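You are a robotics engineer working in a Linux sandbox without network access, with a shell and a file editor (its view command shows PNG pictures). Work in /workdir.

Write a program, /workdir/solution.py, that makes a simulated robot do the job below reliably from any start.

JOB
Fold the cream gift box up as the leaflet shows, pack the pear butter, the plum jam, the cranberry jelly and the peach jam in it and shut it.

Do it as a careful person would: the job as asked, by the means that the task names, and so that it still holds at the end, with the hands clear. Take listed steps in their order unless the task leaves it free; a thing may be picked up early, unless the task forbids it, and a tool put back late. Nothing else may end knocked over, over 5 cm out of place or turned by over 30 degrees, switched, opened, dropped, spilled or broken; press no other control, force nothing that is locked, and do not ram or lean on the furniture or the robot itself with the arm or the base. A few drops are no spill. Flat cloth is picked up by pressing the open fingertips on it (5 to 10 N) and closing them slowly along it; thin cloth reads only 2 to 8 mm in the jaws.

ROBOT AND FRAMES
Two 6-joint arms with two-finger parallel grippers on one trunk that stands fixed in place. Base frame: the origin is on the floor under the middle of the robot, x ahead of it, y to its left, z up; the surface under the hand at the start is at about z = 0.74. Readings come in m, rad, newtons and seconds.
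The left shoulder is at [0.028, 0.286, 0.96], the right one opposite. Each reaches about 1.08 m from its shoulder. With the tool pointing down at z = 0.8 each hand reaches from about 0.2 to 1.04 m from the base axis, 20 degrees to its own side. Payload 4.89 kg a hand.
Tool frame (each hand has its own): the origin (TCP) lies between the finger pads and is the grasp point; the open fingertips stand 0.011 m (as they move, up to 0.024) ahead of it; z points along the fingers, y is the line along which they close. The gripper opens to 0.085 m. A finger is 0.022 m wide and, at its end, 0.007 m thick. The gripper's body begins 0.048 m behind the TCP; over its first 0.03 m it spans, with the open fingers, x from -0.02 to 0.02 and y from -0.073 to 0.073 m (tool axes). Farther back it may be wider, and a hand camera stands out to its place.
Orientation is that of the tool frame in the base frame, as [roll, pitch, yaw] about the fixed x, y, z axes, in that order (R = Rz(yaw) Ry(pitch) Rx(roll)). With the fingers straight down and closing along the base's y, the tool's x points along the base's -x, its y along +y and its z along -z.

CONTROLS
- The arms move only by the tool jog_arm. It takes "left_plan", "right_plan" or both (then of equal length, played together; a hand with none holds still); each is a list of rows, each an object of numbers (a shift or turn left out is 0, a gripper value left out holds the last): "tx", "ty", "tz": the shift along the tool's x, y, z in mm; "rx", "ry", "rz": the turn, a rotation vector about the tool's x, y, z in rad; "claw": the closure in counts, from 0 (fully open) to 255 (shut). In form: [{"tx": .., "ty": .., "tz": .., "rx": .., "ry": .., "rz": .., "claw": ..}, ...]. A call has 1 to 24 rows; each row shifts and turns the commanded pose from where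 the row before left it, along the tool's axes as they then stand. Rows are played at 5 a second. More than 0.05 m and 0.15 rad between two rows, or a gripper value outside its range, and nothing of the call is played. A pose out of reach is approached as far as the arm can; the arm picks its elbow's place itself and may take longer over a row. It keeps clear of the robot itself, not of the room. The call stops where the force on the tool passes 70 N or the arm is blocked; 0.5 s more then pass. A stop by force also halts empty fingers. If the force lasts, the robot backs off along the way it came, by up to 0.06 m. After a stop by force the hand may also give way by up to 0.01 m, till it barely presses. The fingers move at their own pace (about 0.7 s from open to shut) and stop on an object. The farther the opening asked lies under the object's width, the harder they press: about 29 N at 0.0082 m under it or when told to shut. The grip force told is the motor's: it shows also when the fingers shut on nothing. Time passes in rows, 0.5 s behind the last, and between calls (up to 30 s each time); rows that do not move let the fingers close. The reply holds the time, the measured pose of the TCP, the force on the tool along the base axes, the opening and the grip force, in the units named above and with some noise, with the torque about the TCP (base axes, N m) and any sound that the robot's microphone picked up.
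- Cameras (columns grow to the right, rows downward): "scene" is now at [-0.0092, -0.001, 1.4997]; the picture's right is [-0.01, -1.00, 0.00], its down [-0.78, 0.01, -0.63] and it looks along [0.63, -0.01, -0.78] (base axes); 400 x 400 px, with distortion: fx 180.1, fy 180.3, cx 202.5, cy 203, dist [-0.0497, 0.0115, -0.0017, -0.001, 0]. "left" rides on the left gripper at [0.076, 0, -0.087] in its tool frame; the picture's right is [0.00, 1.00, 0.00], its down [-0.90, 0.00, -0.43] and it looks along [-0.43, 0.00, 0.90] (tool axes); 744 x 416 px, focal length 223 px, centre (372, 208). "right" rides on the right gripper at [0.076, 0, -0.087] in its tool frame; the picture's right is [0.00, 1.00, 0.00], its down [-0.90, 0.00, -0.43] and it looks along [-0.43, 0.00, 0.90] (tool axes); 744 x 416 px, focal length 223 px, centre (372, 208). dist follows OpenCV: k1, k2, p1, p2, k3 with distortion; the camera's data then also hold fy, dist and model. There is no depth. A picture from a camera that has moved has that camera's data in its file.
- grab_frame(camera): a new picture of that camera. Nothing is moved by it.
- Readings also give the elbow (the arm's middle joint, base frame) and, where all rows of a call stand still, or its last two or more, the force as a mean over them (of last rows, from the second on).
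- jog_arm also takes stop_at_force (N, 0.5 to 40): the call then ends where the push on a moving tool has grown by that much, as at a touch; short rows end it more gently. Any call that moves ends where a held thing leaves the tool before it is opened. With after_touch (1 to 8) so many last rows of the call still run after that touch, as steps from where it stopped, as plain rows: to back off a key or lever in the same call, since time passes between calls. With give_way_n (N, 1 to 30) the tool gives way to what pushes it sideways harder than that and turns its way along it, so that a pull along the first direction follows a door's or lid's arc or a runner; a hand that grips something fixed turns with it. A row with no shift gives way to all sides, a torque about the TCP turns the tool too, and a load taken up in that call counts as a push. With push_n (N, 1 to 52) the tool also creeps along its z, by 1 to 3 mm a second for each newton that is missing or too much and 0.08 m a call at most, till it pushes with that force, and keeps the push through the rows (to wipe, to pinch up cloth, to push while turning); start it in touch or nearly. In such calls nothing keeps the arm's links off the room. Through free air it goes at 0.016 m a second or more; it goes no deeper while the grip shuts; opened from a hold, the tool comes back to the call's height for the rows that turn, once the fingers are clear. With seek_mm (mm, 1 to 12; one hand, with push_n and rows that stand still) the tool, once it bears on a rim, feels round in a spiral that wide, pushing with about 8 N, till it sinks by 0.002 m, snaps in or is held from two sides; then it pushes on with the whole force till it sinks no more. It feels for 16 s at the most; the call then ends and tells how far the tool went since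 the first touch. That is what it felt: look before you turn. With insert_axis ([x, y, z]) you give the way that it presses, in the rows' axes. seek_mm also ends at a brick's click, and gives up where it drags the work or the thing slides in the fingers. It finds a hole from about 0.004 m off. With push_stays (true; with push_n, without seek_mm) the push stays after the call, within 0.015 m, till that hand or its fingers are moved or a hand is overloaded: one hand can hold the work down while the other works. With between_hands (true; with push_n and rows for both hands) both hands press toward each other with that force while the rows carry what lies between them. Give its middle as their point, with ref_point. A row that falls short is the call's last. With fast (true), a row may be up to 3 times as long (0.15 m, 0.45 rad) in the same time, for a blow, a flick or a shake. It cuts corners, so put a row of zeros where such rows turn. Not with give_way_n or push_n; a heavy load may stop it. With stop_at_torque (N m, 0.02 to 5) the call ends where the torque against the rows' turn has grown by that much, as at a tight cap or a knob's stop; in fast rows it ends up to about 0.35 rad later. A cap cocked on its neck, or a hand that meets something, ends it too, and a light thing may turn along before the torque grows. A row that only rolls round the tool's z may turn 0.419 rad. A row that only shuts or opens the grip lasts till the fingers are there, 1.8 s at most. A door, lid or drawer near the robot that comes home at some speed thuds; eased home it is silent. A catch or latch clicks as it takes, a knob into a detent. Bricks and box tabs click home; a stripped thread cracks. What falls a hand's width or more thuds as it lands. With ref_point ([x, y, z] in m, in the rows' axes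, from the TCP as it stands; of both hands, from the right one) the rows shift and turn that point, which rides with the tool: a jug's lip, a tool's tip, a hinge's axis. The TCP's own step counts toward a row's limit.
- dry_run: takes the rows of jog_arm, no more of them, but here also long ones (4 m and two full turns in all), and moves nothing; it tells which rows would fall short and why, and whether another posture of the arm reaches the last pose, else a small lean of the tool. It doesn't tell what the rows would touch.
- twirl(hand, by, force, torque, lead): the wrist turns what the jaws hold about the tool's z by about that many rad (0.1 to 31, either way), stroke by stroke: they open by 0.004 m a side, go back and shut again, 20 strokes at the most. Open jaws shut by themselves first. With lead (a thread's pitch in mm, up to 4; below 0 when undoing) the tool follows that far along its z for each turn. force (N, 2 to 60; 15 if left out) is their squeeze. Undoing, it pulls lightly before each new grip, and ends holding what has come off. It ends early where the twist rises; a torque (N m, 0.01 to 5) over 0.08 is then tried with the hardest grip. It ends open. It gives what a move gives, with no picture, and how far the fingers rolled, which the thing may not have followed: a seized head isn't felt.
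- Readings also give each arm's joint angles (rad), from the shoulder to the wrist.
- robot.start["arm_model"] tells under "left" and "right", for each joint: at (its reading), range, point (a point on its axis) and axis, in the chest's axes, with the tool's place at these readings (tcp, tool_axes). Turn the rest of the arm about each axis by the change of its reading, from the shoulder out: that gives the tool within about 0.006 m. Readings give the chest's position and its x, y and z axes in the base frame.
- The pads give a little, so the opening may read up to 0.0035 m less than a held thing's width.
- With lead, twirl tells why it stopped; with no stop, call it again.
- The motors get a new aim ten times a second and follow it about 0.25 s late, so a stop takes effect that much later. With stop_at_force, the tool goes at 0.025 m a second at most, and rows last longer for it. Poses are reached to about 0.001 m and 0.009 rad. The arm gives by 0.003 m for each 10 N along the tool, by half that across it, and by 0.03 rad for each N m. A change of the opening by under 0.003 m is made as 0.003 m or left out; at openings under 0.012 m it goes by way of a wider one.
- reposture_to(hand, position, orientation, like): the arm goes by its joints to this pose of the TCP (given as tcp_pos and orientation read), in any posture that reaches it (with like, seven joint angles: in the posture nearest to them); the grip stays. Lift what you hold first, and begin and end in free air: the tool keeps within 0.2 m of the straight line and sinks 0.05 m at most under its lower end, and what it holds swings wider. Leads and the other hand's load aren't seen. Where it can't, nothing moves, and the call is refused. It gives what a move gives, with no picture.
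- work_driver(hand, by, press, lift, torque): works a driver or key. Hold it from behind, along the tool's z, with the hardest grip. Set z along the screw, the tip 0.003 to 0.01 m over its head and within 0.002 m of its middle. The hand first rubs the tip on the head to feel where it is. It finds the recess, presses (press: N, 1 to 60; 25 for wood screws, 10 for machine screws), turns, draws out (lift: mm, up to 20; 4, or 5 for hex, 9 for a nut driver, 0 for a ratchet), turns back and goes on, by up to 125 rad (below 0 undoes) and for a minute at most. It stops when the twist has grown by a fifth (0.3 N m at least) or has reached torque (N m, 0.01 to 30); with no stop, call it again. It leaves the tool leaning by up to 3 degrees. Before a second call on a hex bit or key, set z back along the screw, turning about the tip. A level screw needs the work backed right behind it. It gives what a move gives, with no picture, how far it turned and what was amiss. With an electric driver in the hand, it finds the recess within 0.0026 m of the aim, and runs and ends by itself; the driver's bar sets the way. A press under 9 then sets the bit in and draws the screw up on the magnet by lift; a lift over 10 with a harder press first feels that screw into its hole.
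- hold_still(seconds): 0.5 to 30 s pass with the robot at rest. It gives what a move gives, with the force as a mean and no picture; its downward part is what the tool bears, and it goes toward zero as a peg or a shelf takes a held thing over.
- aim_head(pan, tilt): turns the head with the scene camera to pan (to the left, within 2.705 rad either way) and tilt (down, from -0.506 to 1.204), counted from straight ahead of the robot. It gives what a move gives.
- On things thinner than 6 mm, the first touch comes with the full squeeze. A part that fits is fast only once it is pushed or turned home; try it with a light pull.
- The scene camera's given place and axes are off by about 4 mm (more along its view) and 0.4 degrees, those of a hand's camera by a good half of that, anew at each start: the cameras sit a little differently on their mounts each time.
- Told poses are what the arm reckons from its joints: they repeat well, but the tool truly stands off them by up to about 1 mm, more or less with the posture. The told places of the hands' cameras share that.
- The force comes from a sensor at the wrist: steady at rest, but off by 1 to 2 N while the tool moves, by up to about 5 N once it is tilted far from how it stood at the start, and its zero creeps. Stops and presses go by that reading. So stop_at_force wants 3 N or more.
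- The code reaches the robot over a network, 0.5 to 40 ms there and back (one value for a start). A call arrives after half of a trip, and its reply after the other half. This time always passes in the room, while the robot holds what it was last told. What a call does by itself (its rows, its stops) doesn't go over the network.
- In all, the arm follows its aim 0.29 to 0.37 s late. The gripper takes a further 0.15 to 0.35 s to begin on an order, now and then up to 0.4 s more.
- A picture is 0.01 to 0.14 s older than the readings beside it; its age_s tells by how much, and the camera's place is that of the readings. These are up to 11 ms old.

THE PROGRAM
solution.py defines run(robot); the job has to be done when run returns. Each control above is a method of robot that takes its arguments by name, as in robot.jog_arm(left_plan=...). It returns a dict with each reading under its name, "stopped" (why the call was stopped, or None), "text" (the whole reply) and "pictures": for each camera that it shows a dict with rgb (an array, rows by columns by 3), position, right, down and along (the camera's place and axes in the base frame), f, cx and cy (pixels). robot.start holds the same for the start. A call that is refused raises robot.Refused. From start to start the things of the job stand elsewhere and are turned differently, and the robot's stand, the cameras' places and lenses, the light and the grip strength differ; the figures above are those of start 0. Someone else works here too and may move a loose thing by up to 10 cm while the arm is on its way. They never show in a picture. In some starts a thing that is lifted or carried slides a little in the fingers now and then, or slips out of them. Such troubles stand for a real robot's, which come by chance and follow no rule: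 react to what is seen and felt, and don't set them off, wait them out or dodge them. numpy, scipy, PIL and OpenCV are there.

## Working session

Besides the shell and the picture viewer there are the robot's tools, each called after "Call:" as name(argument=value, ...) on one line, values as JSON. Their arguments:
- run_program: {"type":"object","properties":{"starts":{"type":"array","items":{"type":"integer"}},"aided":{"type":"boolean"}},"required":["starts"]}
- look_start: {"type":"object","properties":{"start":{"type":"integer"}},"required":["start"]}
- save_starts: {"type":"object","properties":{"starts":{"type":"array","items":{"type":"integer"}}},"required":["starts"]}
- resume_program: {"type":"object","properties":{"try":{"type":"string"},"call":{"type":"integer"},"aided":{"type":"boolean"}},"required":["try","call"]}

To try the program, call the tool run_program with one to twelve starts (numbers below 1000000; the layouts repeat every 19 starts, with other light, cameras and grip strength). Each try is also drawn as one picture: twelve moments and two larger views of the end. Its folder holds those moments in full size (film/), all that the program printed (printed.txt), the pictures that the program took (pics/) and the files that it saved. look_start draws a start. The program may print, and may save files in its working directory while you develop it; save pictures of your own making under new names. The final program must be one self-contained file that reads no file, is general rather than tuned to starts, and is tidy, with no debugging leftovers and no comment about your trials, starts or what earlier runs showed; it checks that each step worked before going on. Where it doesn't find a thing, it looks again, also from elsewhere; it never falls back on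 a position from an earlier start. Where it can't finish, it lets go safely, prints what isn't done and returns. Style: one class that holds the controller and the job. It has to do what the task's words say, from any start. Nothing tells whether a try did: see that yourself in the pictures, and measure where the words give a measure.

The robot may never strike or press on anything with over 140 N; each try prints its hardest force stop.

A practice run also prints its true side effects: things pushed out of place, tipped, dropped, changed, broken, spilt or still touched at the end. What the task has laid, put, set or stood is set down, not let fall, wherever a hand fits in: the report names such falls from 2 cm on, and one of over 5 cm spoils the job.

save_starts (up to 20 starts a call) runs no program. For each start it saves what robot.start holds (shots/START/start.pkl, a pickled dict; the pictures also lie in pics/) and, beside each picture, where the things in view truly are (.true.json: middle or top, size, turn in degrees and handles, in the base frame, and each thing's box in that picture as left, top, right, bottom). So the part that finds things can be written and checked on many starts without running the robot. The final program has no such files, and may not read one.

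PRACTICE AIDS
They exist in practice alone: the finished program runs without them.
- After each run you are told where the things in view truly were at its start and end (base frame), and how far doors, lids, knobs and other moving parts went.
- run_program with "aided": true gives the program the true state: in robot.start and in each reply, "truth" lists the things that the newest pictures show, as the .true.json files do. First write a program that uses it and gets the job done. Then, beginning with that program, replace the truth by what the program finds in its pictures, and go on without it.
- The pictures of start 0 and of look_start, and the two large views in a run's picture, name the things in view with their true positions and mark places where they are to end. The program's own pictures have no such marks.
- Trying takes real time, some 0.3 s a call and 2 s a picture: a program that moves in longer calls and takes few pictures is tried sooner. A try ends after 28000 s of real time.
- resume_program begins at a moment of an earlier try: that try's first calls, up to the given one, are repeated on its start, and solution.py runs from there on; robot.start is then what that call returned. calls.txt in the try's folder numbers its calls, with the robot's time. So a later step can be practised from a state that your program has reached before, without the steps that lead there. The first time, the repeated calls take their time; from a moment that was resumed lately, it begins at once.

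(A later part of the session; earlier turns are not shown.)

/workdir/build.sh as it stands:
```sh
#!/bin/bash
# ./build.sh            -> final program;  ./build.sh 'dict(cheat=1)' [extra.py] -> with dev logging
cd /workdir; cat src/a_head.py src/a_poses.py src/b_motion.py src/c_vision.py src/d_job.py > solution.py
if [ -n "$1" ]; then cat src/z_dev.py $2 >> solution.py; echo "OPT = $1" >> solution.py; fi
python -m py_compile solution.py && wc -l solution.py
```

Call:
resume_program(try="061_start310", call=138, aided=true)

```text
start 310: the program ran to its end; ended at 412 s after 36 calls; force stops 0; side effects: none; picture: runs/062_start310/film.png
truly, at the start (base frame, m): cream gift box middle [0.748, 0.066, 0.741], turned -151.0 degrees; pear butter middle [0.855, 0.331, 0.758], turned 129.0 degrees; cream gift box inside top [0.75, 0.063, 0.742], turned -151.0 degrees; plum jam middle [0.587, 0.333, 0.758], turned 100.0 degrees; cranberry jelly middle [0.71, -0.33, 0.758], turned 113.0 degrees; peach jam middle [0.608, -0.28, 0.758], turned -167.0 degrees; cream gift box right front ear middle [0.603, 0.083, 0.741], turned to -0.0 degrees (shut 90.0, open 0.0); cream gift box right inner wall middle [0.579, -0.028, 0.741], turned to 0.0 degrees (shut 90.0, open 0.0); cream gift box right wall top middle [0.608, -0.012, 0.741], turned to 0.0 degrees (shut 90.0, open 0.0); cream gift box right back ear middle [0.687, -0.066, 0.741], turned to 0.0 degrees (shut 90.0, open 0.0); cream gift box front wall middle [0.706, 0.142, 0.741], turned to 0.0 degrees (shut 90.0, open 0.0); cream gift box right outer wall middle [0.637, 0.004, 0.741], turned to -0.0 degrees (shut 90.0, open 0.0); cream gift box right lid wing middle [0.736, -0.14, 0.741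], turned to 0.0 degrees (shut 90.0, open 0.0); cream gift box left front ear middle [0.81, 0.198, 0.741], turned to -0.0 degrees (shut 90.0, open 0.0); cream gift box back wall middle [0.791, -0.01, 0.741], turned to -0.0 degrees (shut 90.0, open 0.0); cream gift box lid middle [0.832, -0.085, 0.741], turned to -0.0 degrees (shut 90.0, open 0.0)
truly, at the end (base frame, m): cream gift box middle [0.532, 0.004, 0.741], turned -90.0 degrees; pear butter middle [0.855, 0.331, 0.758], turned 129.0 degrees; cream gift box inside top [0.536, 0.004, 0.742], turned -90.0 degrees; plum jam middle [0.587, 0.333, 0.758], turned 100.0 degrees; cranberry jelly middle [0.71, -0.33, 0.758], turned 113.0 degrees; peach jam middle [0.608, -0.28, 0.758], turned -167.0 degrees; cream gift box right inner wall middle [0.531, -0.174, 0.769], turned to 1.3 degrees (shut 90.0, open 0.0); cream gift box left lid wing middle [0.606, 0.115, 0.858], turned to 0.0 degrees (shut 90.0, open 0.0); cream gift box right lid wing middle [0.606, -0.107, 0.858], turned to 0.0 degrees (shut 90.0, open 0.0); cream gift box left front ear middle [0.468, 0.122, 0.77], turned to -10.9 degrees (shut 90.0, open 0.0); cream gift box left inner wall middle [0.532, 0.198, 0.741], turned to 0.6 degrees (shut 90.0, open 0.0); cream gift box right wall top middle [0.531, -0.155, 0.743], turned to 52.2 degrees (shut 90.0, open 0.0); cream gift box right front ear middle [0.496, -0.091, 0.773], turned to 85.5 degrees (shut 90.0, open 0.0); cream gift box left wall top middle [0.532, 0.165, 0.741], turned to -0.7 degrees (shut 90.0, open 0.0); cream gift box left outer wall middle [0.532, 0.131, 0.741], turned to 0.1 degrees (shut 90.0, open 0.0); cream gift box right outer wall middle [0.531, -0.123, 0.741], turned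 to -0.0 degrees (shut 90.0, open 0.0)
truly, parts that move: cream gift box right front ear turns from 90 (shut) to 0 (open) degrees: -0 at the start, -24.6 to 149.8 on the way, 85.5 at the end; cream gift box right inner wall turns from 90 (shut) to 0 (open) degrees: 0 at the start, 0 to 10.8 on the way, 1.3 at the end; cream gift box right wall top turns from 90 (shut) to 0 (open) degrees: 0 at the start, 0 to 95.5 on the way, 52.2 at the end; cream gift box right back ear turns from 90 (shut) to 0 (open) degrees: 0 at the start, -24.8 to 152.7 on the way, 87.1 at the end; cream gift box front wall turns from 90 (shut) to 0 (open) degrees: 0 at the start, 0 to 147.9 on the way, 83 at the end; cream gift box right outer wall turns from 90 (shut) to 0 (open) degrees: -0 at the start, -0.1 to 0.2 on the way, -0 at the end; cream gift box right lid wing turns from 90 (shut) to 0 (open) degrees: 0 at the start, 0 to 0 on the way, 0 at the end; cream gift box left front ear turns from 90 (shut) to 0 (open) degrees: -0 at the start, -24.6 to -0 on the way, -10.9 at the end
```

```bash
cd /workdir; grep -E "LOOK|FAIL" runs/062_start310/dev.txt | cut -c1-200
```

```text
[142] 348s LOOK 0.60 at 536 104 -90.9 moved 10.4 B=90(81) F=78(83) |  | box [100.3  -2.4] 0.9
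[146] 354s LOOK 0.90 at 533 5 -90.1 moved 0.3 B=82(81) F=81(83) |  | box [ 0.7 -0.7] 0.1
[146] 354s LOOK 0.90 at 533 5 -90.1 moved 0.0 B=82(81) F=81(83) |  | box [ 0.7 -0.7] 0.1
[151] 365s LOOK 0.51 at 588 -62 -72.8 moved 8.1 B=90(81) F=86(83) |  | box [-79.8 -33.9] -17.2
[155] 371s LOOK 0.90 at 533 4 -90.1 moved 0.3 B=82(81) F=82(83) |  | box [ 0.3 -0.9] 0.1
[155] 371s LOOK 0.90 at 533 4 -90.1 moved 0.0 B=82(81) F=82(83) |  | box [ 0.3 -0.9] 0.1
[160] 382s LOOK 0.53 at 502 79 -110.3 moved 4.5 B=90(81) F=91(83) |  | box [59.7 54.4] 20.3
[164] 389s LOOK 0.92 at 533 5 -90.1 moved 0.5 B=82(81) F=81(83) |  | box [ 0.9 -0.7] 0.1
[164] 389s LOOK 0.92 at 533 5 -90.1 moved 0.0 B=82(81) F=81(83) |  | box [ 0.9 -0.7] 0.1
[169] 400s LOOK 0.57 at 634 9 -84.3 moved 12.0 B=93(81) F=100(83) |  | box [  -5.3 -101.8] -5.7
[173] 406s LOOK 0.92 at 533 4 -90.2 moved 0.2 B=82(81) F=82(83) |  | box [ 0.4 -0.8] 0.2
[173] 406s LOOK 0.92 at 533 4 -90.2 moved 0.0 B=82(81) F=82(83) |  | box [ 0.4 -0.8] 0.2
```

```bash
cd /workdir; ./build.sh; cp solution.py final_063.py; cp -r src src_063; awk 'length>120' solution.py | wc -l; python -m pyflakes solution.py 2>&1 | head; grep -nE "open\(|pickle|print\(" solution.py
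```

```text
1341 solution.py
0
python3.13: No module named pyflakes
1296:            print(f"Trouble: {trouble}.")
1301:                print(f"The {HAND[side]} hand could not be drawn back: {trouble}.")
1335:                print(f"Not done: {'; '.join(step[0] for step in steps[index:])}.")
1337:        print("The box is folded, packed and shut.")
```

Call:
run_program(starts=[316,317,318,319,320,321,322,323,324,325,326,327])

```text
start 316: the program ran to its end; ended at 944 s after 419 calls; force stops 0; side effects: none; picture: runs/063_start316/film.png
truly, at the start (base frame, m): cream gift box middle [0.694, 0.044, 0.741], turned -111.0 degrees; pear butter middle [0.77, 0.362, 0.758], turned 0.0 degrees; cream gift box inside top [0.698, 0.042, 0.742], turned -111.0 degrees; plum jam middle [0.818, 0.2, 0.759], turned 34.0 degrees; cranberry jelly middle [0.731, -0.286, 0.758], turned 127.0 degrees; peach jam middle [0.798, -0.326, 0.758], turned -168.0 degrees; cream gift box left front ear middle [0.657, 0.185, 0.741], turned to -0.0 degrees (shut 90.0, open 0.0); cream gift box right inner wall middle [0.624, -0.136, 0.741], turned to -0.0 degrees (shut 90.0, open 0.0); cream gift box right wall top middle [0.636, -0.106, 0.741], turned to -0.0 degrees (shut 90.0, open 0.0); cream gift box right outer wall middle [0.648, -0.075, 0.741], turned to -0.0 degrees (shut 90.0, open 0.0); cream gift box right back ear middle [0.731, -0.097, 0.741], turned to 0.0 degrees (shut 90.0, open 0.0); cream gift box front wall middle [0.613, 0.075, 0.741], turned to -0.0 degrees (shut 90.0, open 0.0); cream gift box left wall top middle [0.752, 0.193, 0.741], turned to -0.0 degrees (shut 90.0, open 0.0); cream gift box left inner wall middle [0.764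, 0.224, 0.741], turned to 0.0 degrees (shut 90.0, open 0.0); cream gift box left outer wall middle [0.74, 0.162, 0.741], turned to -0.0 degrees (shut 90.0, open 0.0); cream gift box right lid wing middle [0.816, -0.123, 0.741], turned to 0.0 degrees (shut 90.0, open 0.0)
truly, at the end (base frame, m): cream gift box left wall top middle [0.697, 0.095, 0.803], turned to 88.0 degrees (shut 90.0, open 0.0); cream gift box right wall top middle [0.7, -0.092, 0.803], turned to 88.5 degrees (shut 90.0, open 0.0); cream gift box left outer wall middle [0.697, 0.097, 0.772], turned to 89.6 degrees (shut 90.0, open 0.0); cream gift box right outer wall middle [0.7, -0.095, 0.772], turned to 89.6 degrees (shut 90.0, open 0.0); cream gift box left inner wall middle [0.697, 0.092, 0.773], turned to 91.4 degrees (shut 90.0, open 0.0); cream gift box right lid wing middle [0.7, -0.087, 0.778], turned to 88.4 degrees (shut 90.0, open 0.0); cream gift box right inner wall middle [0.7, -0.09, 0.773], turned to 91.5 degrees (shut 90.0, open 0.0); cream gift box lid middle [0.699, 0.001, 0.801], turned to 90.9 degrees (shut 90.0, open 0.0); cream gift box front wall middle [0.642, 0.001, 0.772], turned to 89.2 degrees (shut 90.0, open 0.0); cream gift box tuck flap middle [0.644, 0.001, 0.771], turned to 88.7 degrees (shut 90.0, open 0.0); cream gift box back wall middle [0.754, 0.002, 0.772], turned to 91.2 degrees (shut 90.0, open 0.0)
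truly, parts that move: cream gift box left front ear turns from 90 (shut) to 0 (open) degrees: -0 at the start, -27.6 to 153.3 on the way, 89.5 at the end; cream gift box right inner wall turns from 90 (shut) to 0 (open) degrees: -0 at the start, -0 to 92.4 on the way, 91.5 at the end; cream gift box right wall top turns from 90 (shut) to 0 (open) degrees: -0 at the start, -0 to 103.8 on the way, 88.5 at the end; cream gift box right outer wall turns from 90 (shut) to 0 (open) degrees: -0 at the start, -0.1 to 90.4 on the way, 89.6 at the end; cream gift box right back ear turns from 90 (shut) to 0 (open) degrees: 0 at the start, -27.6 to 149.3 on the way, 89.5 at the end; cream gift box front wall turns from 90 (shut) to 0 (open) degrees: -0 at the start, -0 to 148.9 on the way, 89.2 at the end; cream gift box left wall top turns from 90 (shut) to 0 (open) degrees: -0 at the start, -0.9 to 103.9 on the way, 88 at the end; cream gift box left inner wall turns from 90 (shut) to 0 (open) degrees: 0 at the start, 0 to 105.6 on the way, 91.4 at the end
The box is folded, packed and shut.

start 317: the program ran to its end; ended at 1094 s after 537 calls; force stops 0; side effects: none; picture: runs/063_start317/film.png
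truly, at the start (base frame, m): cream gift box middle [0.661, 0.016, 0.741], turned -108.0 degrees; pear butter middle [0.568, 0.218, 0.758], turned -166.0 degrees; cream gift box inside top [0.665, 0.014, 0.742], turned -108.0 degrees; plum jam middle [0.88, 0.263, 0.758], turned 26.0 degrees; cranberry jelly middle [0.77, -0.308, 0.758], turned 20.0 degrees; peach jam middle [0.653, -0.27, 0.758], turned -36.0 degrees; cream gift box left front ear middle [0.615, 0.154, 0.741], turned to -0.0 degrees (shut 90.0, open 0.0); cream gift box right inner wall middle [0.603, -0.169, 0.741], turned to 0.0 degrees (shut 90.0, open 0.0); cream gift box front wall middle [0.579, 0.042, 0.741], turned to 0.0 degrees (shut 90.0, open 0.0); cream gift box right wall top middle [0.613, -0.137, 0.741], turned to 0.0 degrees (shut 90.0, open 0.0); cream gift box left outer wall middle [0.7, 0.137, 0.741], turned to -0.0 degrees (shut 90.0, open 0.0); cream gift box left wall top middle [0.71, 0.168, 0.741], turned to 0.0 degrees (shut 90.0, open 0.0); cream gift box left inner wall middle [0.719, 0.2, 0.741], turned to 0.0 degrees (shut 90.0, open 0.0); cream gift box right back ear middle [0.707, -0.123, 0.741], turned to 0.0 degrees (shut 90.0, open 0.0); cream gift box right outer wall middle [0.623, -0.106, 0.741], turned to -0.0 degrees (shut 90.0, open 0.0); cream gift box right lid wing middle [0.794, -0.143, 0.741], turned to 0.0 degrees (shut 90.0, open 0.0)
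truly, at the end (base frame, m): cream gift box left wall top middle [0.732, -0.021, 0.803], turned to 89.0 degrees (shut 90.0, open 0.0); cream gift box right wall top middle [0.709, -0.207, 0.803], turned to 89.2 degrees (shut 90.0, open 0.0); cream gift box left outer wall middle [0.732, -0.019, 0.772], turned to 89.6 degrees (shut 90.0, open 0.0); cream gift box right outer wall middle [0.709, -0.209, 0.772], turned to 89.6 degrees (shut 90.0, open 0.0); cream gift box right lid wing middle [0.709, -0.201, 0.778], turned to 88.3 degrees (shut 90.0, open 0.0); cream gift box left inner wall middle [0.732, -0.024, 0.773], turned to 90.4 degrees (shut 90.0, open 0.0); cream gift box right inner wall middle [0.709, -0.204, 0.773], turned to 90.9 degrees (shut 90.0, open 0.0); cream gift box lid middle [0.72, -0.114, 0.801], turned to 90.9 degrees (shut 90.0, open 0.0); cream gift box front wall middle [0.665, -0.107, 0.772], turned to 89.2 degrees (shut 90.0, open 0.0); cream gift box tuck flap middle [0.667, -0.107, 0.771], turned to 88.7 degrees (shut 90.0, open 0.0); cream gift box back wall middle [0.775, -0.121, 0.772], turned to 91.2 degrees (shut 90.0, open 0.0); leaflet middle [1.106, 0.083, 0.873], turned -90.0 degrees
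truly, parts that move: cream gift box left front ear turns from 90 (shut) to 0 (open) degrees: -0 at the start, -25.3 to 152.5 on the way, 89.5 at the end; cream gift box right inner wall turns from 90 (shut) to 0 (open) degrees: 0 at the start, 0 to 107.6 on the way, 90.9 at the end; cream gift box front wall turns from 90 (shut) to 0 (open) degrees: 0 at the start, 0 to 148.2 on the way, 89.2 at the end; cream gift box right wall top turns from 90 (shut) to 0 (open) degrees: 0 at the start, 0 to 103.9 on the way, 89.2 at the end; cream gift box left outer wall turns from 90 (shut) to 0 (open) degrees: -0 at the start, -0.1 to 90.4 on the way, 89.6 at the end; cream gift box left wall top turns from 90 (shut) to 0 (open) degrees: 0 at the start, -0.8 to 104 on the way, 89 at the end; cream gift box left inner wall turns from 90 (shut) to 0 (open) degrees: 0 at the start, 0 to 95.5 on the way, 90.4 at the end; cream gift box right back ear turns from 90 (shut) to 0 (open) degrees: 0 at the start, -26.2 to 150.6 on the way, 89.5 at the end
Trouble: there is no room in the box for the pear butter.
Trouble: the pear butter was not gripped.
Trouble: a move was stopped: out of reach.
The box is folded, packed and shut.

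start 318: the program ran to its end; ended at 994 s after 443 calls; force stops 0; side effects: none; picture: runs/063_start318/film.png
truly, at the start (base frame, m): cream gift box middle [0.672, -0.027, 0.741], turned -108.0 degrees; pear butter middle [0.577, 0.206, 0.758], turned -162.0 degrees; cream gift box inside top [0.676, -0.028, 0.742], turned -108.0 degrees; plum jam middle [0.828, 0.226, 0.758], turned -96.0 degrees; cranberry jelly middle [0.721, -0.275, 0.758], turned 35.0 degrees; peach jam middle [0.915, -0.321, 0.758], turned 136.0 degrees; cream gift box left front ear middle [0.628, 0.112, 0.741], turned to -0.0 degrees (shut 90.0, open 0.0); cream gift box left inner wall middle [0.732, 0.157, 0.741], turned to 0.0 degrees (shut 90.0, open 0.0); cream gift box left wall top middle [0.722, 0.126, 0.741], turned to 0.0 degrees (shut 90.0, open 0.0); cream gift box right inner wall middle [0.612, -0.21, 0.741], turned to 0.0 degrees (shut 90.0, open 0.0); cream gift box left outer wall middle [0.712, 0.094, 0.741], turned to -0.0 degrees (shut 90.0, open 0.0); cream gift box right wall top middle [0.622, -0.179, 0.741], turned to 0.0 degrees (shut 90.0, open 0.0); cream gift box right back ear middle [0.717, -0.166, 0.741], turned to 0.0 degrees (shut 90.0, open 0.0); cream gift box right lid wing middle [0.803, -0.186, 0.741], turned to 0.0 degrees (shut 90.0, open 0.0); cream gift box front wall middle [0.59, 0.0, 0.741], turned to 0.0 degrees (shut 90.0, open 0.0); cream gift box right outer wall middle [0.633, -0.147, 0.741], turned to -0.0 degrees (shut 90.0, open 0.0)
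truly, at the end (base frame, m): cream gift box left wall top middle [0.697, 0.098, 0.803], turned to 88.5 degrees (shut 90.0, open 0.0); cream gift box right wall top middle [0.704, -0.089, 0.803], turned to 88.1 degrees (shut 90.0, open 0.0); cream gift box left outer wall middle [0.697, 0.1, 0.772], turned to 89.6 degrees (shut 90.0, open 0.0); cream gift box right outer wall middle [0.704, -0.092, 0.772], turned to 89.6 degrees (shut 90.0, open 0.0); cream gift box right lid wing middle [0.704, -0.084, 0.778], turned to 88.4 degrees (shut 90.0, open 0.0); cream gift box left inner wall middle [0.698, 0.095, 0.773], turned to 90.9 degrees (shut 90.0, open 0.0); cream gift box lid middle [0.701, 0.004, 0.801], turned to 90.9 degrees (shut 90.0, open 0.0); cream gift box front wall middle [0.644, 0.002, 0.772], turned to 89.2 degrees (shut 90.0, open 0.0); cream gift box tuck flap middle [0.646, 0.002, 0.771], turned to 88.7 degrees (shut 90.0, open 0.0); cream gift box back wall middle [0.756, 0.006, 0.772], turned to 91.2 degrees (shut 90.0, open 0.0)
truly, parts that move: cream gift box left front ear turns from 90 (shut) to 0 (open) degrees: -0 at the start, -27.7 to 151.1 on the way, 89.5 at the end; cream gift box left inner wall turns from 90 (shut) to 0 (open) degrees: 0 at the start, 0 to 103.2 on the way, 90.9 at the end; cream gift box left wall top turns from 90 (shut) to 0 (open) degrees: 0 at the start, -0.8 to 103.6 on the way, 88.5 at the end; cream gift box right inner wall turns from 90 (shut) to 0 (open) degrees: 0 at the start, 0 to 92.5 on the way, 91.8 at the end; cream gift box left outer wall turns from 90 (shut) to 0 (open) degrees: -0 at the start, -0.1 to 90.4 on the way, 89.6 at the end; cream gift box right wall top turns from 90 (shut)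 to 0 (open) degrees: 0 at the start, 0 to 103.4 on the way, 88.1 at the end; cream gift box right back ear turns from 90 (shut) to 0 (open) degrees: 0 at the start, -28.1 to 151.8 on the way, 89.5 at the end; cream gift box right lid wing turns from 90 (shut) to 0 (open) degrees: 0 at the start, -0.6 to 92.7 on the way, 88.4 at the end
The box is folded, packed and shut.

start 319: the program ran to its end; ended at 971 s after 455 calls; force stops 0; side effects: none; picture: runs/063_start319/film.png
truly, at the start (base frame, m): cream gift box middle [0.692, 0.137, 0.741], turned -79.0 degrees; pear butter middle [0.59, 0.495, 0.758], turned -23.0 degrees; cream gift box inside top [0.696, 0.138, 0.742], turned -79.0 degrees; plum jam middle [0.713, 0.383, 0.758], turned -5.0 degrees; cranberry jelly middle [0.745, -0.168, 0.758], turned -39.0 degrees; peach jam middle [0.657, -0.279, 0.758], turned 96.0 degrees; cream gift box right front ear middle [0.631, 0.005, 0.741], turned to -0.0 degrees (shut 90.0, open 0.0); cream gift box right inner wall middle [0.73, -0.052, 0.741], turned to 0.0 degrees (shut 90.0, open 0.0); cream gift box right wall top middle [0.723, -0.02, 0.741], turned to 0.0 degrees (shut 90.0, open 0.0); cream gift box right outer wall middle [0.717, 0.013, 0.741], turned to -0.0 degrees (shut 90.0, open 0.0); cream gift box left front ear middle [0.585, 0.236, 0.741], turned to -0.0 degrees (shut 90.0, open 0.0); cream gift box front wall middle [0.607, 0.12, 0.741], turned to 0.0 degrees (shut 90.0, open 0.0); cream gift box left wall top middle [0.661, 0.294, 0.741], turned to 0.0 degrees (shut 90.0, open 0.0); cream gift box left outer wall middle [0.667, 0.262, 0.741], turned to -0.0 degrees (shut 90.0, open 0.0); cream gift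 box left inner wall middle [0.654, 0.327, 0.741], turned to 0.0 degrees (shut 90.0, open 0.0); cream gift box right back ear middle [0.799, 0.038, 0.741], turned to 0.0 degrees (shut 90.0, open 0.0)
truly, at the end (base frame, m): cream gift box right wall top middle [0.701, -0.087, 0.803], turned to 88.6 degrees (shut 90.0, open 0.0); cream gift box left wall top middle [0.699, 0.1, 0.803], turned to 87.1 degrees (shut 90.0, open 0.0); cream gift box right outer wall middle [0.701, -0.09, 0.772], turned to 89.6 degrees (shut 90.0, open 0.0); cream gift box right lid wing middle [0.7, -0.082, 0.778], turned to 88.3 degrees (shut 90.0, open 0.0); cream gift box left outer wall middle [0.699, 0.102, 0.772], turned to 89.6 degrees (shut 90.0, open 0.0); cream gift box right inner wall middle [0.701, -0.085, 0.773], turned to 91.5 degrees (shut 90.0, open 0.0); cream gift box left inner wall middle [0.699, 0.097, 0.773], turned to 92.2 degrees (shut 90.0, open 0.0); cream gift box lid middle [0.7, 0.006, 0.801], turned to 90.9 degrees (shut 90.0, open 0.0); cream gift box front wall middle [0.643, 0.006, 0.772], turned to 89.2 degrees (shut 90.0, open 0.0); cream gift box tuck flap middle [0.645, 0.006, 0.771], turned to 88.7 degrees (shut 90.0, open 0.0); cream gift box back wall middle [0.755, 0.007, 0.772], turned to 91.2 degrees (shut 90.0, open 0.0)
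truly, parts that move: cream gift box right front ear turns from 90 (shut) to 0 (open) degrees: -0 at the start, -26.1 to 152.3 on the way, 89.5 at the end; cream gift box right inner wall turns from 90 (shut) to 0 (open) degrees: 0 at the start, 0 to 106.5 on the way, 91.5 at the end; cream gift box right wall top turns from 90 (shut) to 0 (open) degrees: 0 at the start, 0 to 103.7 on the way, 88.6 at the end; cream gift box right outer wall turns from 90 (shut) to 0 (open) degrees: -0 at the start, -0.1 to 90.4 on the way, 89.6 at the end; cream gift box left front ear turns from 90 (shut) to 0 (open) degrees: -0 at the start, -26.1 to 150 on the way, 89.5 at the end; cream gift box front wall turns from 90 (shut) to 0 (open) degrees: 0 at the start, 0 to 148.5 on the way, 89.2 at the end; cream gift box left wall top turns from 90 (shut) to 0 (open) degrees: 0 at the start, -0.8 to 103.7 on the way, 87.1 at the end; cream gift box left outer wall turns from 90 (shut) to 0 (open) degrees: -0 at the start, -0.1 to 90.4 on the way, 89.6 at the end
Trouble: the plum jam was not gripped.
The box is folded, packed and shut.

start 320: the program ran to its end; ended at 944 s after 415 calls; force stops 0; side effects: none; picture: runs/063_start320/film.png
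truly, at the start (base frame, m): cream gift box middle [0.754, -0.113, 0.741], turned -87.0 degrees; pear butter middle [0.89, 0.276, 0.758], turned -72.0 degrees; cream gift box inside top [0.758, -0.113, 0.742], turned -87.0 degrees; plum jam middle [0.903, 0.106, 0.758], turned 113.0 degrees; cranberry jelly middle [0.645, -0.498, 0.758], turned 175.0 degrees; peach jam middle [0.634, -0.407, 0.758], turned -24.0 degrees; cream gift box right front ear middle [0.675, -0.235, 0.741], turned to -0.0 degrees (shut 90.0, open 0.0); cream gift box right inner wall middle [0.764, -0.306, 0.741], turned to 0.0 degrees (shut 90.0, open 0.0); cream gift box left front ear middle [0.663, 0.001, 0.741], turned to -0.0 degrees (shut 90.0, open 0.0); cream gift box right wall top middle [0.762, -0.273, 0.741], turned to 0.0 degrees (shut 90.0, open 0.0); cream gift box right outer wall middle [0.76, -0.24, 0.741], turned to -0.0 degrees (shut 90.0, open 0.0); cream gift box left inner wall middle [0.745, 0.08, 0.741], turned to 0.0 degrees (shut 90.0, open 0.0); cream gift box left wall top middle [0.746, 0.047, 0.741], turned to 0.0 degrees (shut 90.0, open 0.0); cream gift box left outer wall middle [0.748, 0.014, 0.741], turned to -0.0 degrees (shut 90.0, open 0.0); cream gift box front wall middle [0.668, -0.117, 0.741], turned to 0.0 degrees (shut 90.0, open 0.0); cream gift box right back ear middle [0.845, -0.227, 0.741], turned to 0.0 degrees (shut 90.0, open 0.0)
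truly, at the end (base frame, m): cream gift box left wall top middle [0.701, 0.094, 0.803], turned to 87.6 degrees (shut 90.0, open 0.0); cream gift box right wall top middle [0.704, -0.093, 0.803], turned to 89.4 degrees (shut 90.0, open 0.0); cream gift box left outer wall middle [0.701, 0.096, 0.772], turned to 89.6 degrees (shut 90.0, open 0.0); cream gift box right outer wall middle [0.704, -0.096, 0.772], turned to 89.6 degrees (shut 90.0, open 0.0); cream gift box right lid wing middle [0.703, -0.088, 0.778], turned to 88.3 degrees (shut 90.0, open 0.0); cream gift box left inner wall middle [0.701, 0.091, 0.773], turned to 91.8 degrees (shut 90.0, open 0.0); cream gift box right inner wall middle [0.704, -0.091, 0.773], turned to 90.7 degrees (shut 90.0, open 0.0); cream gift box lid middle [0.702, 0.0, 0.801], turned to 90.9 degrees (shut 90.0, open 0.0); cream gift box front wall middle [0.646, 0.0, 0.772], turned to 89.2 degrees (shut 90.0, open 0.0); cream gift box tuck flap middle [0.648, 0.0, 0.771], turned to 88.7 degrees (shut 90.0, open 0.0); cream gift box back wall middle [0.758, 0.001, 0.772], turned to 91.2 degrees (shut 90.0, open 0.0)
truly, parts that move: cream gift box right front ear turns from 90 (shut) to 0 (open) degrees: -0 at the start, -27.7 to 150.5 on the way, 89.5 at the end; cream gift box right inner wall turns from 90 (shut) to 0 (open) degrees: 0 at the start, 0 to 104.7 on the way, 90.7 at the end; cream gift box left front ear turns from 90 (shut) to 0 (open) degrees: -0 at the start, -27.7 to 150.2 on the way, 89.5 at the end; cream gift box right wall top turns from 90 (shut) to 0 (open) degrees: 0 at the start, 0 to 104.2 on the way, 89.4 at the end; cream gift box right outer wall turns from 90 (shut) to 0 (open) degrees: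 -0 at the start, -0.1 to 90.4 on the way, 89.6 at the end; cream gift box left inner wall turns from 90 (shut) to 0 (open) degrees: 0 at the start, 0 to 105.6 on the way, 91.8 at the end; cream gift box left wall top turns from 90 (shut) to 0 (open) degrees: 0 at the start, -0.8 to 104.2 on the way, 87.6 at the end; cream gift box left outer wall turns from 90 (shut) to 0 (open) degrees: -0 at the start, -0.1 to 90.4 on the way, 89.6 at the end
The box is folded, packed and shut.

start 321: the program ran to its end; ended at 959 s after 438 calls; force stops 0; side effects: none; picture: runs/063_start321/film.png
truly, at the start (base frame, m): cream gift box middle [0.685, 0.05, 0.741], turned -64.0 degrees; pear butter middle [0.63, 0.294, 0.758], turned -106.0 degrees; cream gift box inside top [0.689, 0.051, 0.742], turned -64.0 degrees; plum jam middle [0.705, 0.399, 0.758], turned -147.0 degrees; cranberry jelly middle [0.618, -0.222, 0.758], turned -13.0 degrees; peach jam middle [0.813, -0.204, 0.758], turned 145.0 degrees; cream gift box left inner wall middle [0.601, 0.223, 0.741], turned to 0.0 degrees (shut 90.0, open 0.0); cream gift box left wall top middle [0.615, 0.194, 0.741], turned to 0.0 degrees (shut 90.0, open 0.0); cream gift box right front ear middle [0.66, -0.094, 0.741], turned to -0.0 degrees (shut 90.0, open 0.0); cream gift box left outer wall middle [0.63, 0.164, 0.741], turned to -0.0 degrees (shut 90.0, open 0.0); cream gift box left back ear middle [0.71, 0.193, 0.741], turned to 0.0 degrees (shut 90.0, open 0.0); cream gift box right wall top middle [0.755, -0.095, 0.741], turned to 0.0 degrees (shut 90.0, open 0.0); cream gift box right inner wall middle [0.77, -0.124, 0.741], turned to 0.0 degrees (shut 90.0, open 0.0); cream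 gift box right outer wall middle [0.741, -0.065, 0.741], turned to -0.0 degrees (shut 90.0, open 0.0); cream gift box left lid wing middle [0.793, 0.225, 0.741], turned to 0.0 degrees (shut 90.0, open 0.0); cream gift box front wall middle [0.607, 0.012, 0.741], turned to 0.0 degrees (shut 90.0, open 0.0)
truly, at the end (base frame, m): cream gift box right wall top middle [0.705, -0.092, 0.803], turned to 88.1 degrees (shut 90.0, open 0.0); cream gift box left wall top middle [0.697, 0.095, 0.803], turned to 88.6 degrees (shut 90.0, open 0.0); cream gift box right outer wall middle [0.705, -0.094, 0.772], turned to 89.6 degrees (shut 90.0, open 0.0); cream gift box left outer wall middle [0.697, 0.098, 0.772], turned to 89.6 degrees (shut 90.0, open 0.0); cream gift box right lid wing middle [0.704, -0.086, 0.778], turned to 88.4 degrees (shut 90.0, open 0.0); cream gift box right inner wall middle [0.705, -0.089, 0.773], turned to 91.9 degrees (shut 90.0, open 0.0); cream gift box left inner wall middle [0.697, 0.093, 0.773], turned to 90.8 degrees (shut 90.0, open 0.0); cream gift box lid middle [0.701, 0.002, 0.801], turned to 90.9 degrees (shut 90.0, open 0.0); cream gift box front wall middle [0.644, -0.001, 0.772], turned to 89.2 degrees (shut 90.0, open 0.0); cream gift box tuck flap middle [0.646, 0.0, 0.771], turned to 88.7 degrees (shut 90.0, open 0.0)
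truly, parts that move: cream gift box left inner wall turns from 90 (shut) to 0 (open) degrees: 0 at the start, 0 to 95.1 on the way, 90.8 at the end; cream gift box left wall top turns from 90 (shut) to 0 (open) degrees: 0 at the start, -0.9 to 103.9 on the way, 88.6 at the end; cream gift box right front ear turns from 90 (shut) to 0 (open) degrees: -0 at the start, -22.8 to 151 on the way, 89.5 at the end; cream gift box left outer wall turns from 90 (shut) to 0 (open) degrees: -0 at the start, -0.1 to 90.4 on the way, 89.6 at the end; cream gift box left back ear turns from 90 (shut) to 0 (open) degrees: 0 at the start, -28.3 to 154.3 on the way, 89.5 at the end; cream gift box right wall top turns from 90 (shut) to 0 (open) degrees: 0 at the start, 0 to 103.9 on the way, 88.1 at the end; cream gift box right inner wall turns from 90 (shut) to 0 (open) degrees: 0 at the start, 0 to 92.7 on the way, 91.9 at the end; cream gift box right outer wall turns from 90 (shut) to 0 (open) degrees: -0 at the start, -0.1 to 90.4 on the way, 89.6 at the end
The box is folded, packed and shut.

start 322: the program ran to its end; ended at 926 s after 415 calls; force stops 0; side effects: none; picture: runs/063_start322/film.png
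truly, at the start (base frame, m): cream gift box middle [0.639, 0.034, 0.741], turned -100.0 degrees; pear butter middle [0.647, 0.287, 0.758], turned -4.0 degrees; cream gift box inside top [0.643, 0.034, 0.742], turned -100.0 degrees; plum jam middle [0.764, 0.208, 0.758], turned 176.0 degrees; cranberry jelly middle [0.692, -0.392, 0.758], turned -83.0 degrees; peach jam middle [0.603, -0.295, 0.758], turned 54.0 degrees; cream gift box right inner wall middle [0.606, -0.156, 0.741], turned to 0.0 degrees (shut 90.0, open 0.0); cream gift box right wall top middle [0.611, -0.124, 0.741], turned to 0.0 degrees (shut 90.0, open 0.0); cream gift box right outer wall middle [0.617, -0.091, 0.741], turned to -0.0 degrees (shut 90.0, open 0.0); cream gift box right back ear middle [0.703, -0.097, 0.741], turned to 0.0 degrees (shut 90.0, open 0.0); cream gift box right front ear middle [0.535, -0.067, 0.741], turned to -0.0 degrees (shut 90.0, open 0.0); cream gift box right lid wing middle [0.791, -0.105, 0.741], turned to 0.0 degrees (shut 90.0, open 0.0); cream gift box left inner wall middle [0.673, 0.224, 0.741], turned to 0.0 degrees (shut 90.0, open 0.0); cream gift box left wall top middle [0.667, 0.192, 0.741], turned to 0.0 degrees (shut 90.0, open 0.0); cream gift box left front ear middle [0.576, 0.165, 0.741], turned to -0.0 degrees (shut 90.0, open 0.0); cream gift box left outer wall middle [0.661, 0.159, 0.741], turned to -0.0 degrees (shut 90.0, open 0.0)
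truly, at the end (base frame, m): cream gift box left wall top middle [0.699, 0.092, 0.803], turned to 88.6 degrees (shut 90.0, open 0.0); cream gift box right wall top middle [0.702, -0.096, 0.803], turned to 88.8 degrees (shut 90.0, open 0.0); cream gift box left outer wall middle [0.699, 0.094, 0.772], turned to 89.6 degrees (shut 90.0, open 0.0); cream gift box right outer wall middle [0.703, -0.098, 0.772], turned to 89.6 degrees (shut 90.0, open 0.0); cream gift box right lid wing middle [0.702, -0.09, 0.778], turned to 88.3 degrees (shut 90.0, open 0.0); cream gift box left inner wall middle [0.699, 0.089, 0.773], turned to 90.8 degrees (shut 90.0, open 0.0); cream gift box right inner wall middle [0.702, -0.093, 0.773], turned to 91.2 degrees (shut 90.0, open 0.0); cream gift box lid middle [0.701, -0.002, 0.801], turned to 91.0 degrees (shut 90.0, open 0.0); cream gift box front wall middle [0.644, -0.003, 0.772], turned to 89.2 degrees (shut 90.0, open 0.0); cream gift box tuck flap middle [0.646, -0.003, 0.771], turned to 88.6 degrees (shut 90.0, open 0.0); cream gift box back wall middle [0.756, -0.001, 0.772], turned to 91.2 degrees (shut 90.0, open 0.0)
truly, parts that move: cream gift box right inner wall turns from 90 (shut) to 0 (open) degrees: 0 at the start, 0 to 99.5 on the way, 91.2 at the end; cream gift box right wall top turns from 90 (shut) to 0 (open) degrees: 0 at the start, 0 to 103.7 on the way, 88.8 at the end; cream gift box right outer wall turns from 90 (shut) to 0 (open) degrees: -0 at the start, -0.1 to 90.4 on the way, 89.6 at the end; cream gift box right back ear turns from 90 (shut) to 0 (open) degrees: 0 at the start, -27.6 to 147.8 on the way, 89.5 at the end; cream gift box right front ear turns from 90 (shut) to 0 (open) degrees: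 -0 at the start, -27.2 to 152.7 on the way, 89.5 at the end; cream gift box right lid wing turns from 90 (shut) to 0 (open) degrees: 0 at the start, -0.5 to 93 on the way, 88.3 at the end; cream gift box left inner wall turns from 90 (shut) to 0 (open) degrees: 0 at the start, 0 to 98.7 on the way, 90.8 at the end; cream gift box left wall top turns from 90 (shut) to 0 (open) degrees: 0 at the start, -0.8 to 103.8 on the way, 88.6 at the end
The box is folded, packed and shut.

start 323: the program ran to its end; ended at 974 s after 436 calls; force stops 0; side effects: none; picture: runs/063_start323/film.png
truly, at the start (base frame, m): cream gift box middle [0.728, -0.051, 0.741], turned -121.0 degrees; pear butter middle [0.838, 0.172, 0.758], turned -126.0 degrees; cream gift box inside top [0.732, -0.053, 0.742], turned -121.0 degrees; plum jam middle [0.696, 0.325, 0.758], turned 133.0 degrees; cranberry jelly middle [0.625, -0.306, 0.758], turned 127.0 degrees; peach jam middle [0.841, -0.299, 0.758], turned -54.0 degrees; cream gift box right inner wall middle [0.628, -0.216, 0.741], turned to 0.0 degrees (shut 90.0, open 0.0); cream gift box right wall top middle [0.645, -0.188, 0.741], turned to 0.0 degrees (shut 90.0, open 0.0); cream gift box right outer wall middle [0.662, -0.16, 0.741], turned to -0.0 degrees (shut 90.0, open 0.0); cream gift box right back ear middle [0.74, -0.196, 0.741], turned to 0.0 degrees (shut 90.0, open 0.0); cream gift box right front ear middle [0.594, -0.108, 0.741], turned to -0.0 degrees (shut 90.0, open 0.0); cream gift box right lid wing middle [0.819, -0.236, 0.741], turned to 0.0 degrees (shut 90.0, open 0.0); cream gift box left front ear middle [0.717, 0.094, 0.741], turned to -0.0 degrees (shut 90.0, open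 0.0); cream gift box back wall middle [0.803, -0.096, 0.741], turned to -0.0 degrees (shut 90.0, open 0.0); cream gift box front wall middle [0.654, -0.006, 0.741], turned to 0.0 degrees (shut 90.0, open 0.0); cream gift box lid middle [0.876, -0.141, 0.741], turned to -0.0 degrees (shut 90.0, open 0.0)
truly, at the end (base frame, m): cream gift box right wall top middle [0.698, -0.094, 0.803], turned to 89.4 degrees (shut 90.0, open 0.0); cream gift box left wall top middle [0.701, 0.093, 0.803], turned to 88.3 degrees (shut 90.0, open 0.0); cream gift box right outer wall middle [0.698, -0.096, 0.772], turned to 89.6 degrees (shut 90.0, open 0.0); cream gift box right lid wing middle [0.697, -0.089, 0.778], turned to 88.4 degrees (shut 90.0, open 0.0); cream gift box left outer wall middle [0.701, 0.096, 0.772], turned to 89.6 degrees (shut 90.0, open 0.0); cream gift box right inner wall middle [0.698, -0.092, 0.773], turned to 90.6 degrees (shut 90.0, open 0.0); cream gift box left inner wall middle [0.701, 0.09, 0.773], turned to 91.0 degrees (shut 90.0, open 0.0); cream gift box lid middle [0.699, 0.0, 0.801], turned to 90.9 degrees (shut 90.0, open 0.0); cream gift box front wall middle [0.643, 0.001, 0.772], turned to 89.2 degrees (shut 90.0, open 0.0); cream gift box tuck flap middle [0.645, 0.001, 0.771], turned to 88.7 degrees (shut 90.0, open 0.0); cream gift box back wall middle [0.755, -0.001, 0.772], turned to 91.2 degrees (shut 90.0, open 0.0)
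truly, parts that move: cream gift box right inner wall turns from 90 (shut) to 0 (open) degrees: 0 at the start, 0 to 94.9 on the way, 90.6 at the end; cream gift box right wall top turns from 90 (shut) to 0 (open) degrees: 0 at the start, 0 to 103.5 on the way, 89.4 at the end; cream gift box right outer wall turns from 90 (shut) to 0 (open) degrees: -0 at the start, -0.1 to 90.4 on the way, 89.6 at the end; cream gift box right back ear turns from 90 (shut) to 0 (open) degrees: 0 at the start, -26.3 to 150 on the way, 89.5 at the end; cream gift box right front ear turns from 90 (shut) to 0 (open) degrees: -0 at the start, -27.1 to 152 on the way, 89.5 at the end; cream gift box right lid wing turns from 90 (shut) to 0 (open) degrees: 0 at the start, -0.4 to 93.6 on the way, 88.4 at the end; cream gift box left front ear turns from 90 (shut) to 0 (open) degrees: -0 at the start, -27.1 to 153.2 on the way, 89.5 at the end; cream gift box back wall turns from 90 (shut) to 0 (open) degrees: -0 at the start, -1 to 151.1 on the way, 91.2 at the end
The box is folded, packed and shut.

start 324: the program ran to its end; ended at 928 s after 411 calls; force stops 0; side effects: none; picture: runs/063_start324/film.png
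truly, at the start (base frame, m): cream gift box middle [0.708, 0.053, 0.741], turned -80.0 degrees; pear butter middle [0.731, 0.348, 0.758], turned -56.0 degrees; cream gift box inside top [0.712, 0.054, 0.742], turned -80.0 degrees; plum jam middle [0.61, 0.31, 0.758], turned 92.0 degrees; cranberry jelly middle [0.829, -0.287, 0.758], turned 157.0 degrees; peach jam middle [0.721, -0.34, 0.758], turned 164.0 degrees; cream gift box left front ear middle [0.603, 0.154, 0.741], turned to -0.0 degrees (shut 90.0, open 0.0); cream gift box left inner wall middle [0.674, 0.243, 0.741], turned to 0.0 degrees (shut 90.0, open 0.0); cream gift box left wall top middle [0.68, 0.211, 0.741], turned to 0.0 degrees (shut 90.0, open 0.0); cream gift box left outer wall middle [0.686, 0.178, 0.741], turned to -0.0 degrees (shut 90.0, open 0.0); cream gift box right inner wall middle [0.743, -0.137, 0.741], turned to 0.0 degrees (shut 90.0, open 0.0); cream gift box right wall top middle [0.737, -0.104, 0.741], turned to 0.0 degrees (shut 90.0, open 0.0); cream gift box right front ear middle [0.645, -0.078, 0.741], turned to -0.0 degrees (shut 90.0, open 0.0); cream gift box right outer wall middle [0.731, -0.072, 0.741], turned to -0.0 degrees (shut 90.0, open 0.0); cream gift box front wall middle [0.623, 0.038, 0.741], turned to 0.0 degrees (shut 90.0, open 0.0); cream gift box left back ear middle [0.771, 0.185, 0.741], turned to 0.0 degrees (shut 90.0, open 0.0)
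truly, at the end (base frame, m): cream gift box left wall top middle [0.697, 0.101, 0.803], turned to 88.9 degrees (shut 90.0, open 0.0); cream gift box right wall top middle [0.703, -0.087, 0.803], turned to 89.1 degrees (shut 90.0, open 0.0); cream gift box left outer wall middle [0.697, 0.103, 0.772], turned to 89.6 degrees (shut 90.0, open 0.0); cream gift box right outer wall middle [0.703, -0.089, 0.772], turned to 89.6 degrees (shut 90.0, open 0.0); cream gift box right lid wing middle [0.702, -0.081, 0.778], turned to 88.4 degrees (shut 90.0, open 0.0); cream gift box left inner wall middle [0.697, 0.098, 0.773], turned to 90.5 degrees (shut 90.0, open 0.0); cream gift box right inner wall middle [0.703, -0.084, 0.773], turned to 90.9 degrees (shut 90.0, open 0.0); cream gift box lid middle [0.7, 0.007, 0.801], turned to 90.9 degrees (shut 90.0, open 0.0); cream gift box front wall middle [0.644, 0.005, 0.772], turned to 89.2 degrees (shut 90.0, open 0.0); cream gift box tuck flap middle [0.646, 0.005, 0.771], turned to 88.7 degrees (shut 90.0, open 0.0); cream gift box back wall middle [0.755, 0.009, 0.772], turned to 91.2 degrees (shut 90.0, open 0.0)
truly, parts that move: cream gift box left front ear turns from 90 (shut) to 0 (open) degrees: -0 at the start, -27.7 to 150.8 on the way, 89.5 at the end; cream gift box left inner wall turns from 90 (shut) to 0 (open) degrees: 0 at the start, 0 to 106 on the way, 90.5 at the end; cream gift box left wall top turns from 90 (shut) to 0 (open) degrees: 0 at the start, -0.9 to 104.2 on the way, 88.9 at the end; cream gift box left outer wall turns from 90 (shut) to 0 (open) degrees: -0 at the start, -0.1 to 90.4 on the way, 89.6 at the end; cream gift box right inner wall turns from 90 (shut) to 0 (open) degrees: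 0 at the start, 0 to 102.1 on the way, 90.9 at the end; cream gift box right wall top turns from 90 (shut) to 0 (open) degrees: 0 at the start, 0 to 103.7 on the way, 89.1 at the end; cream gift box right front ear turns from 90 (shut) to 0 (open) degrees: -0 at the start, -27.7 to 152.5 on the way, 89.5 at the end; cream gift box right outer wall turns from 90 (shut) to 0 (open) degrees: -0 at the start, -0.1 to 90.4 on the way, 89.6 at the end
The box is folded, packed and shut.

start 325: the program ran to its end; ended at 911 s after 411 calls; force stops 0; side effects: none; picture: runs/063_start325/film.png
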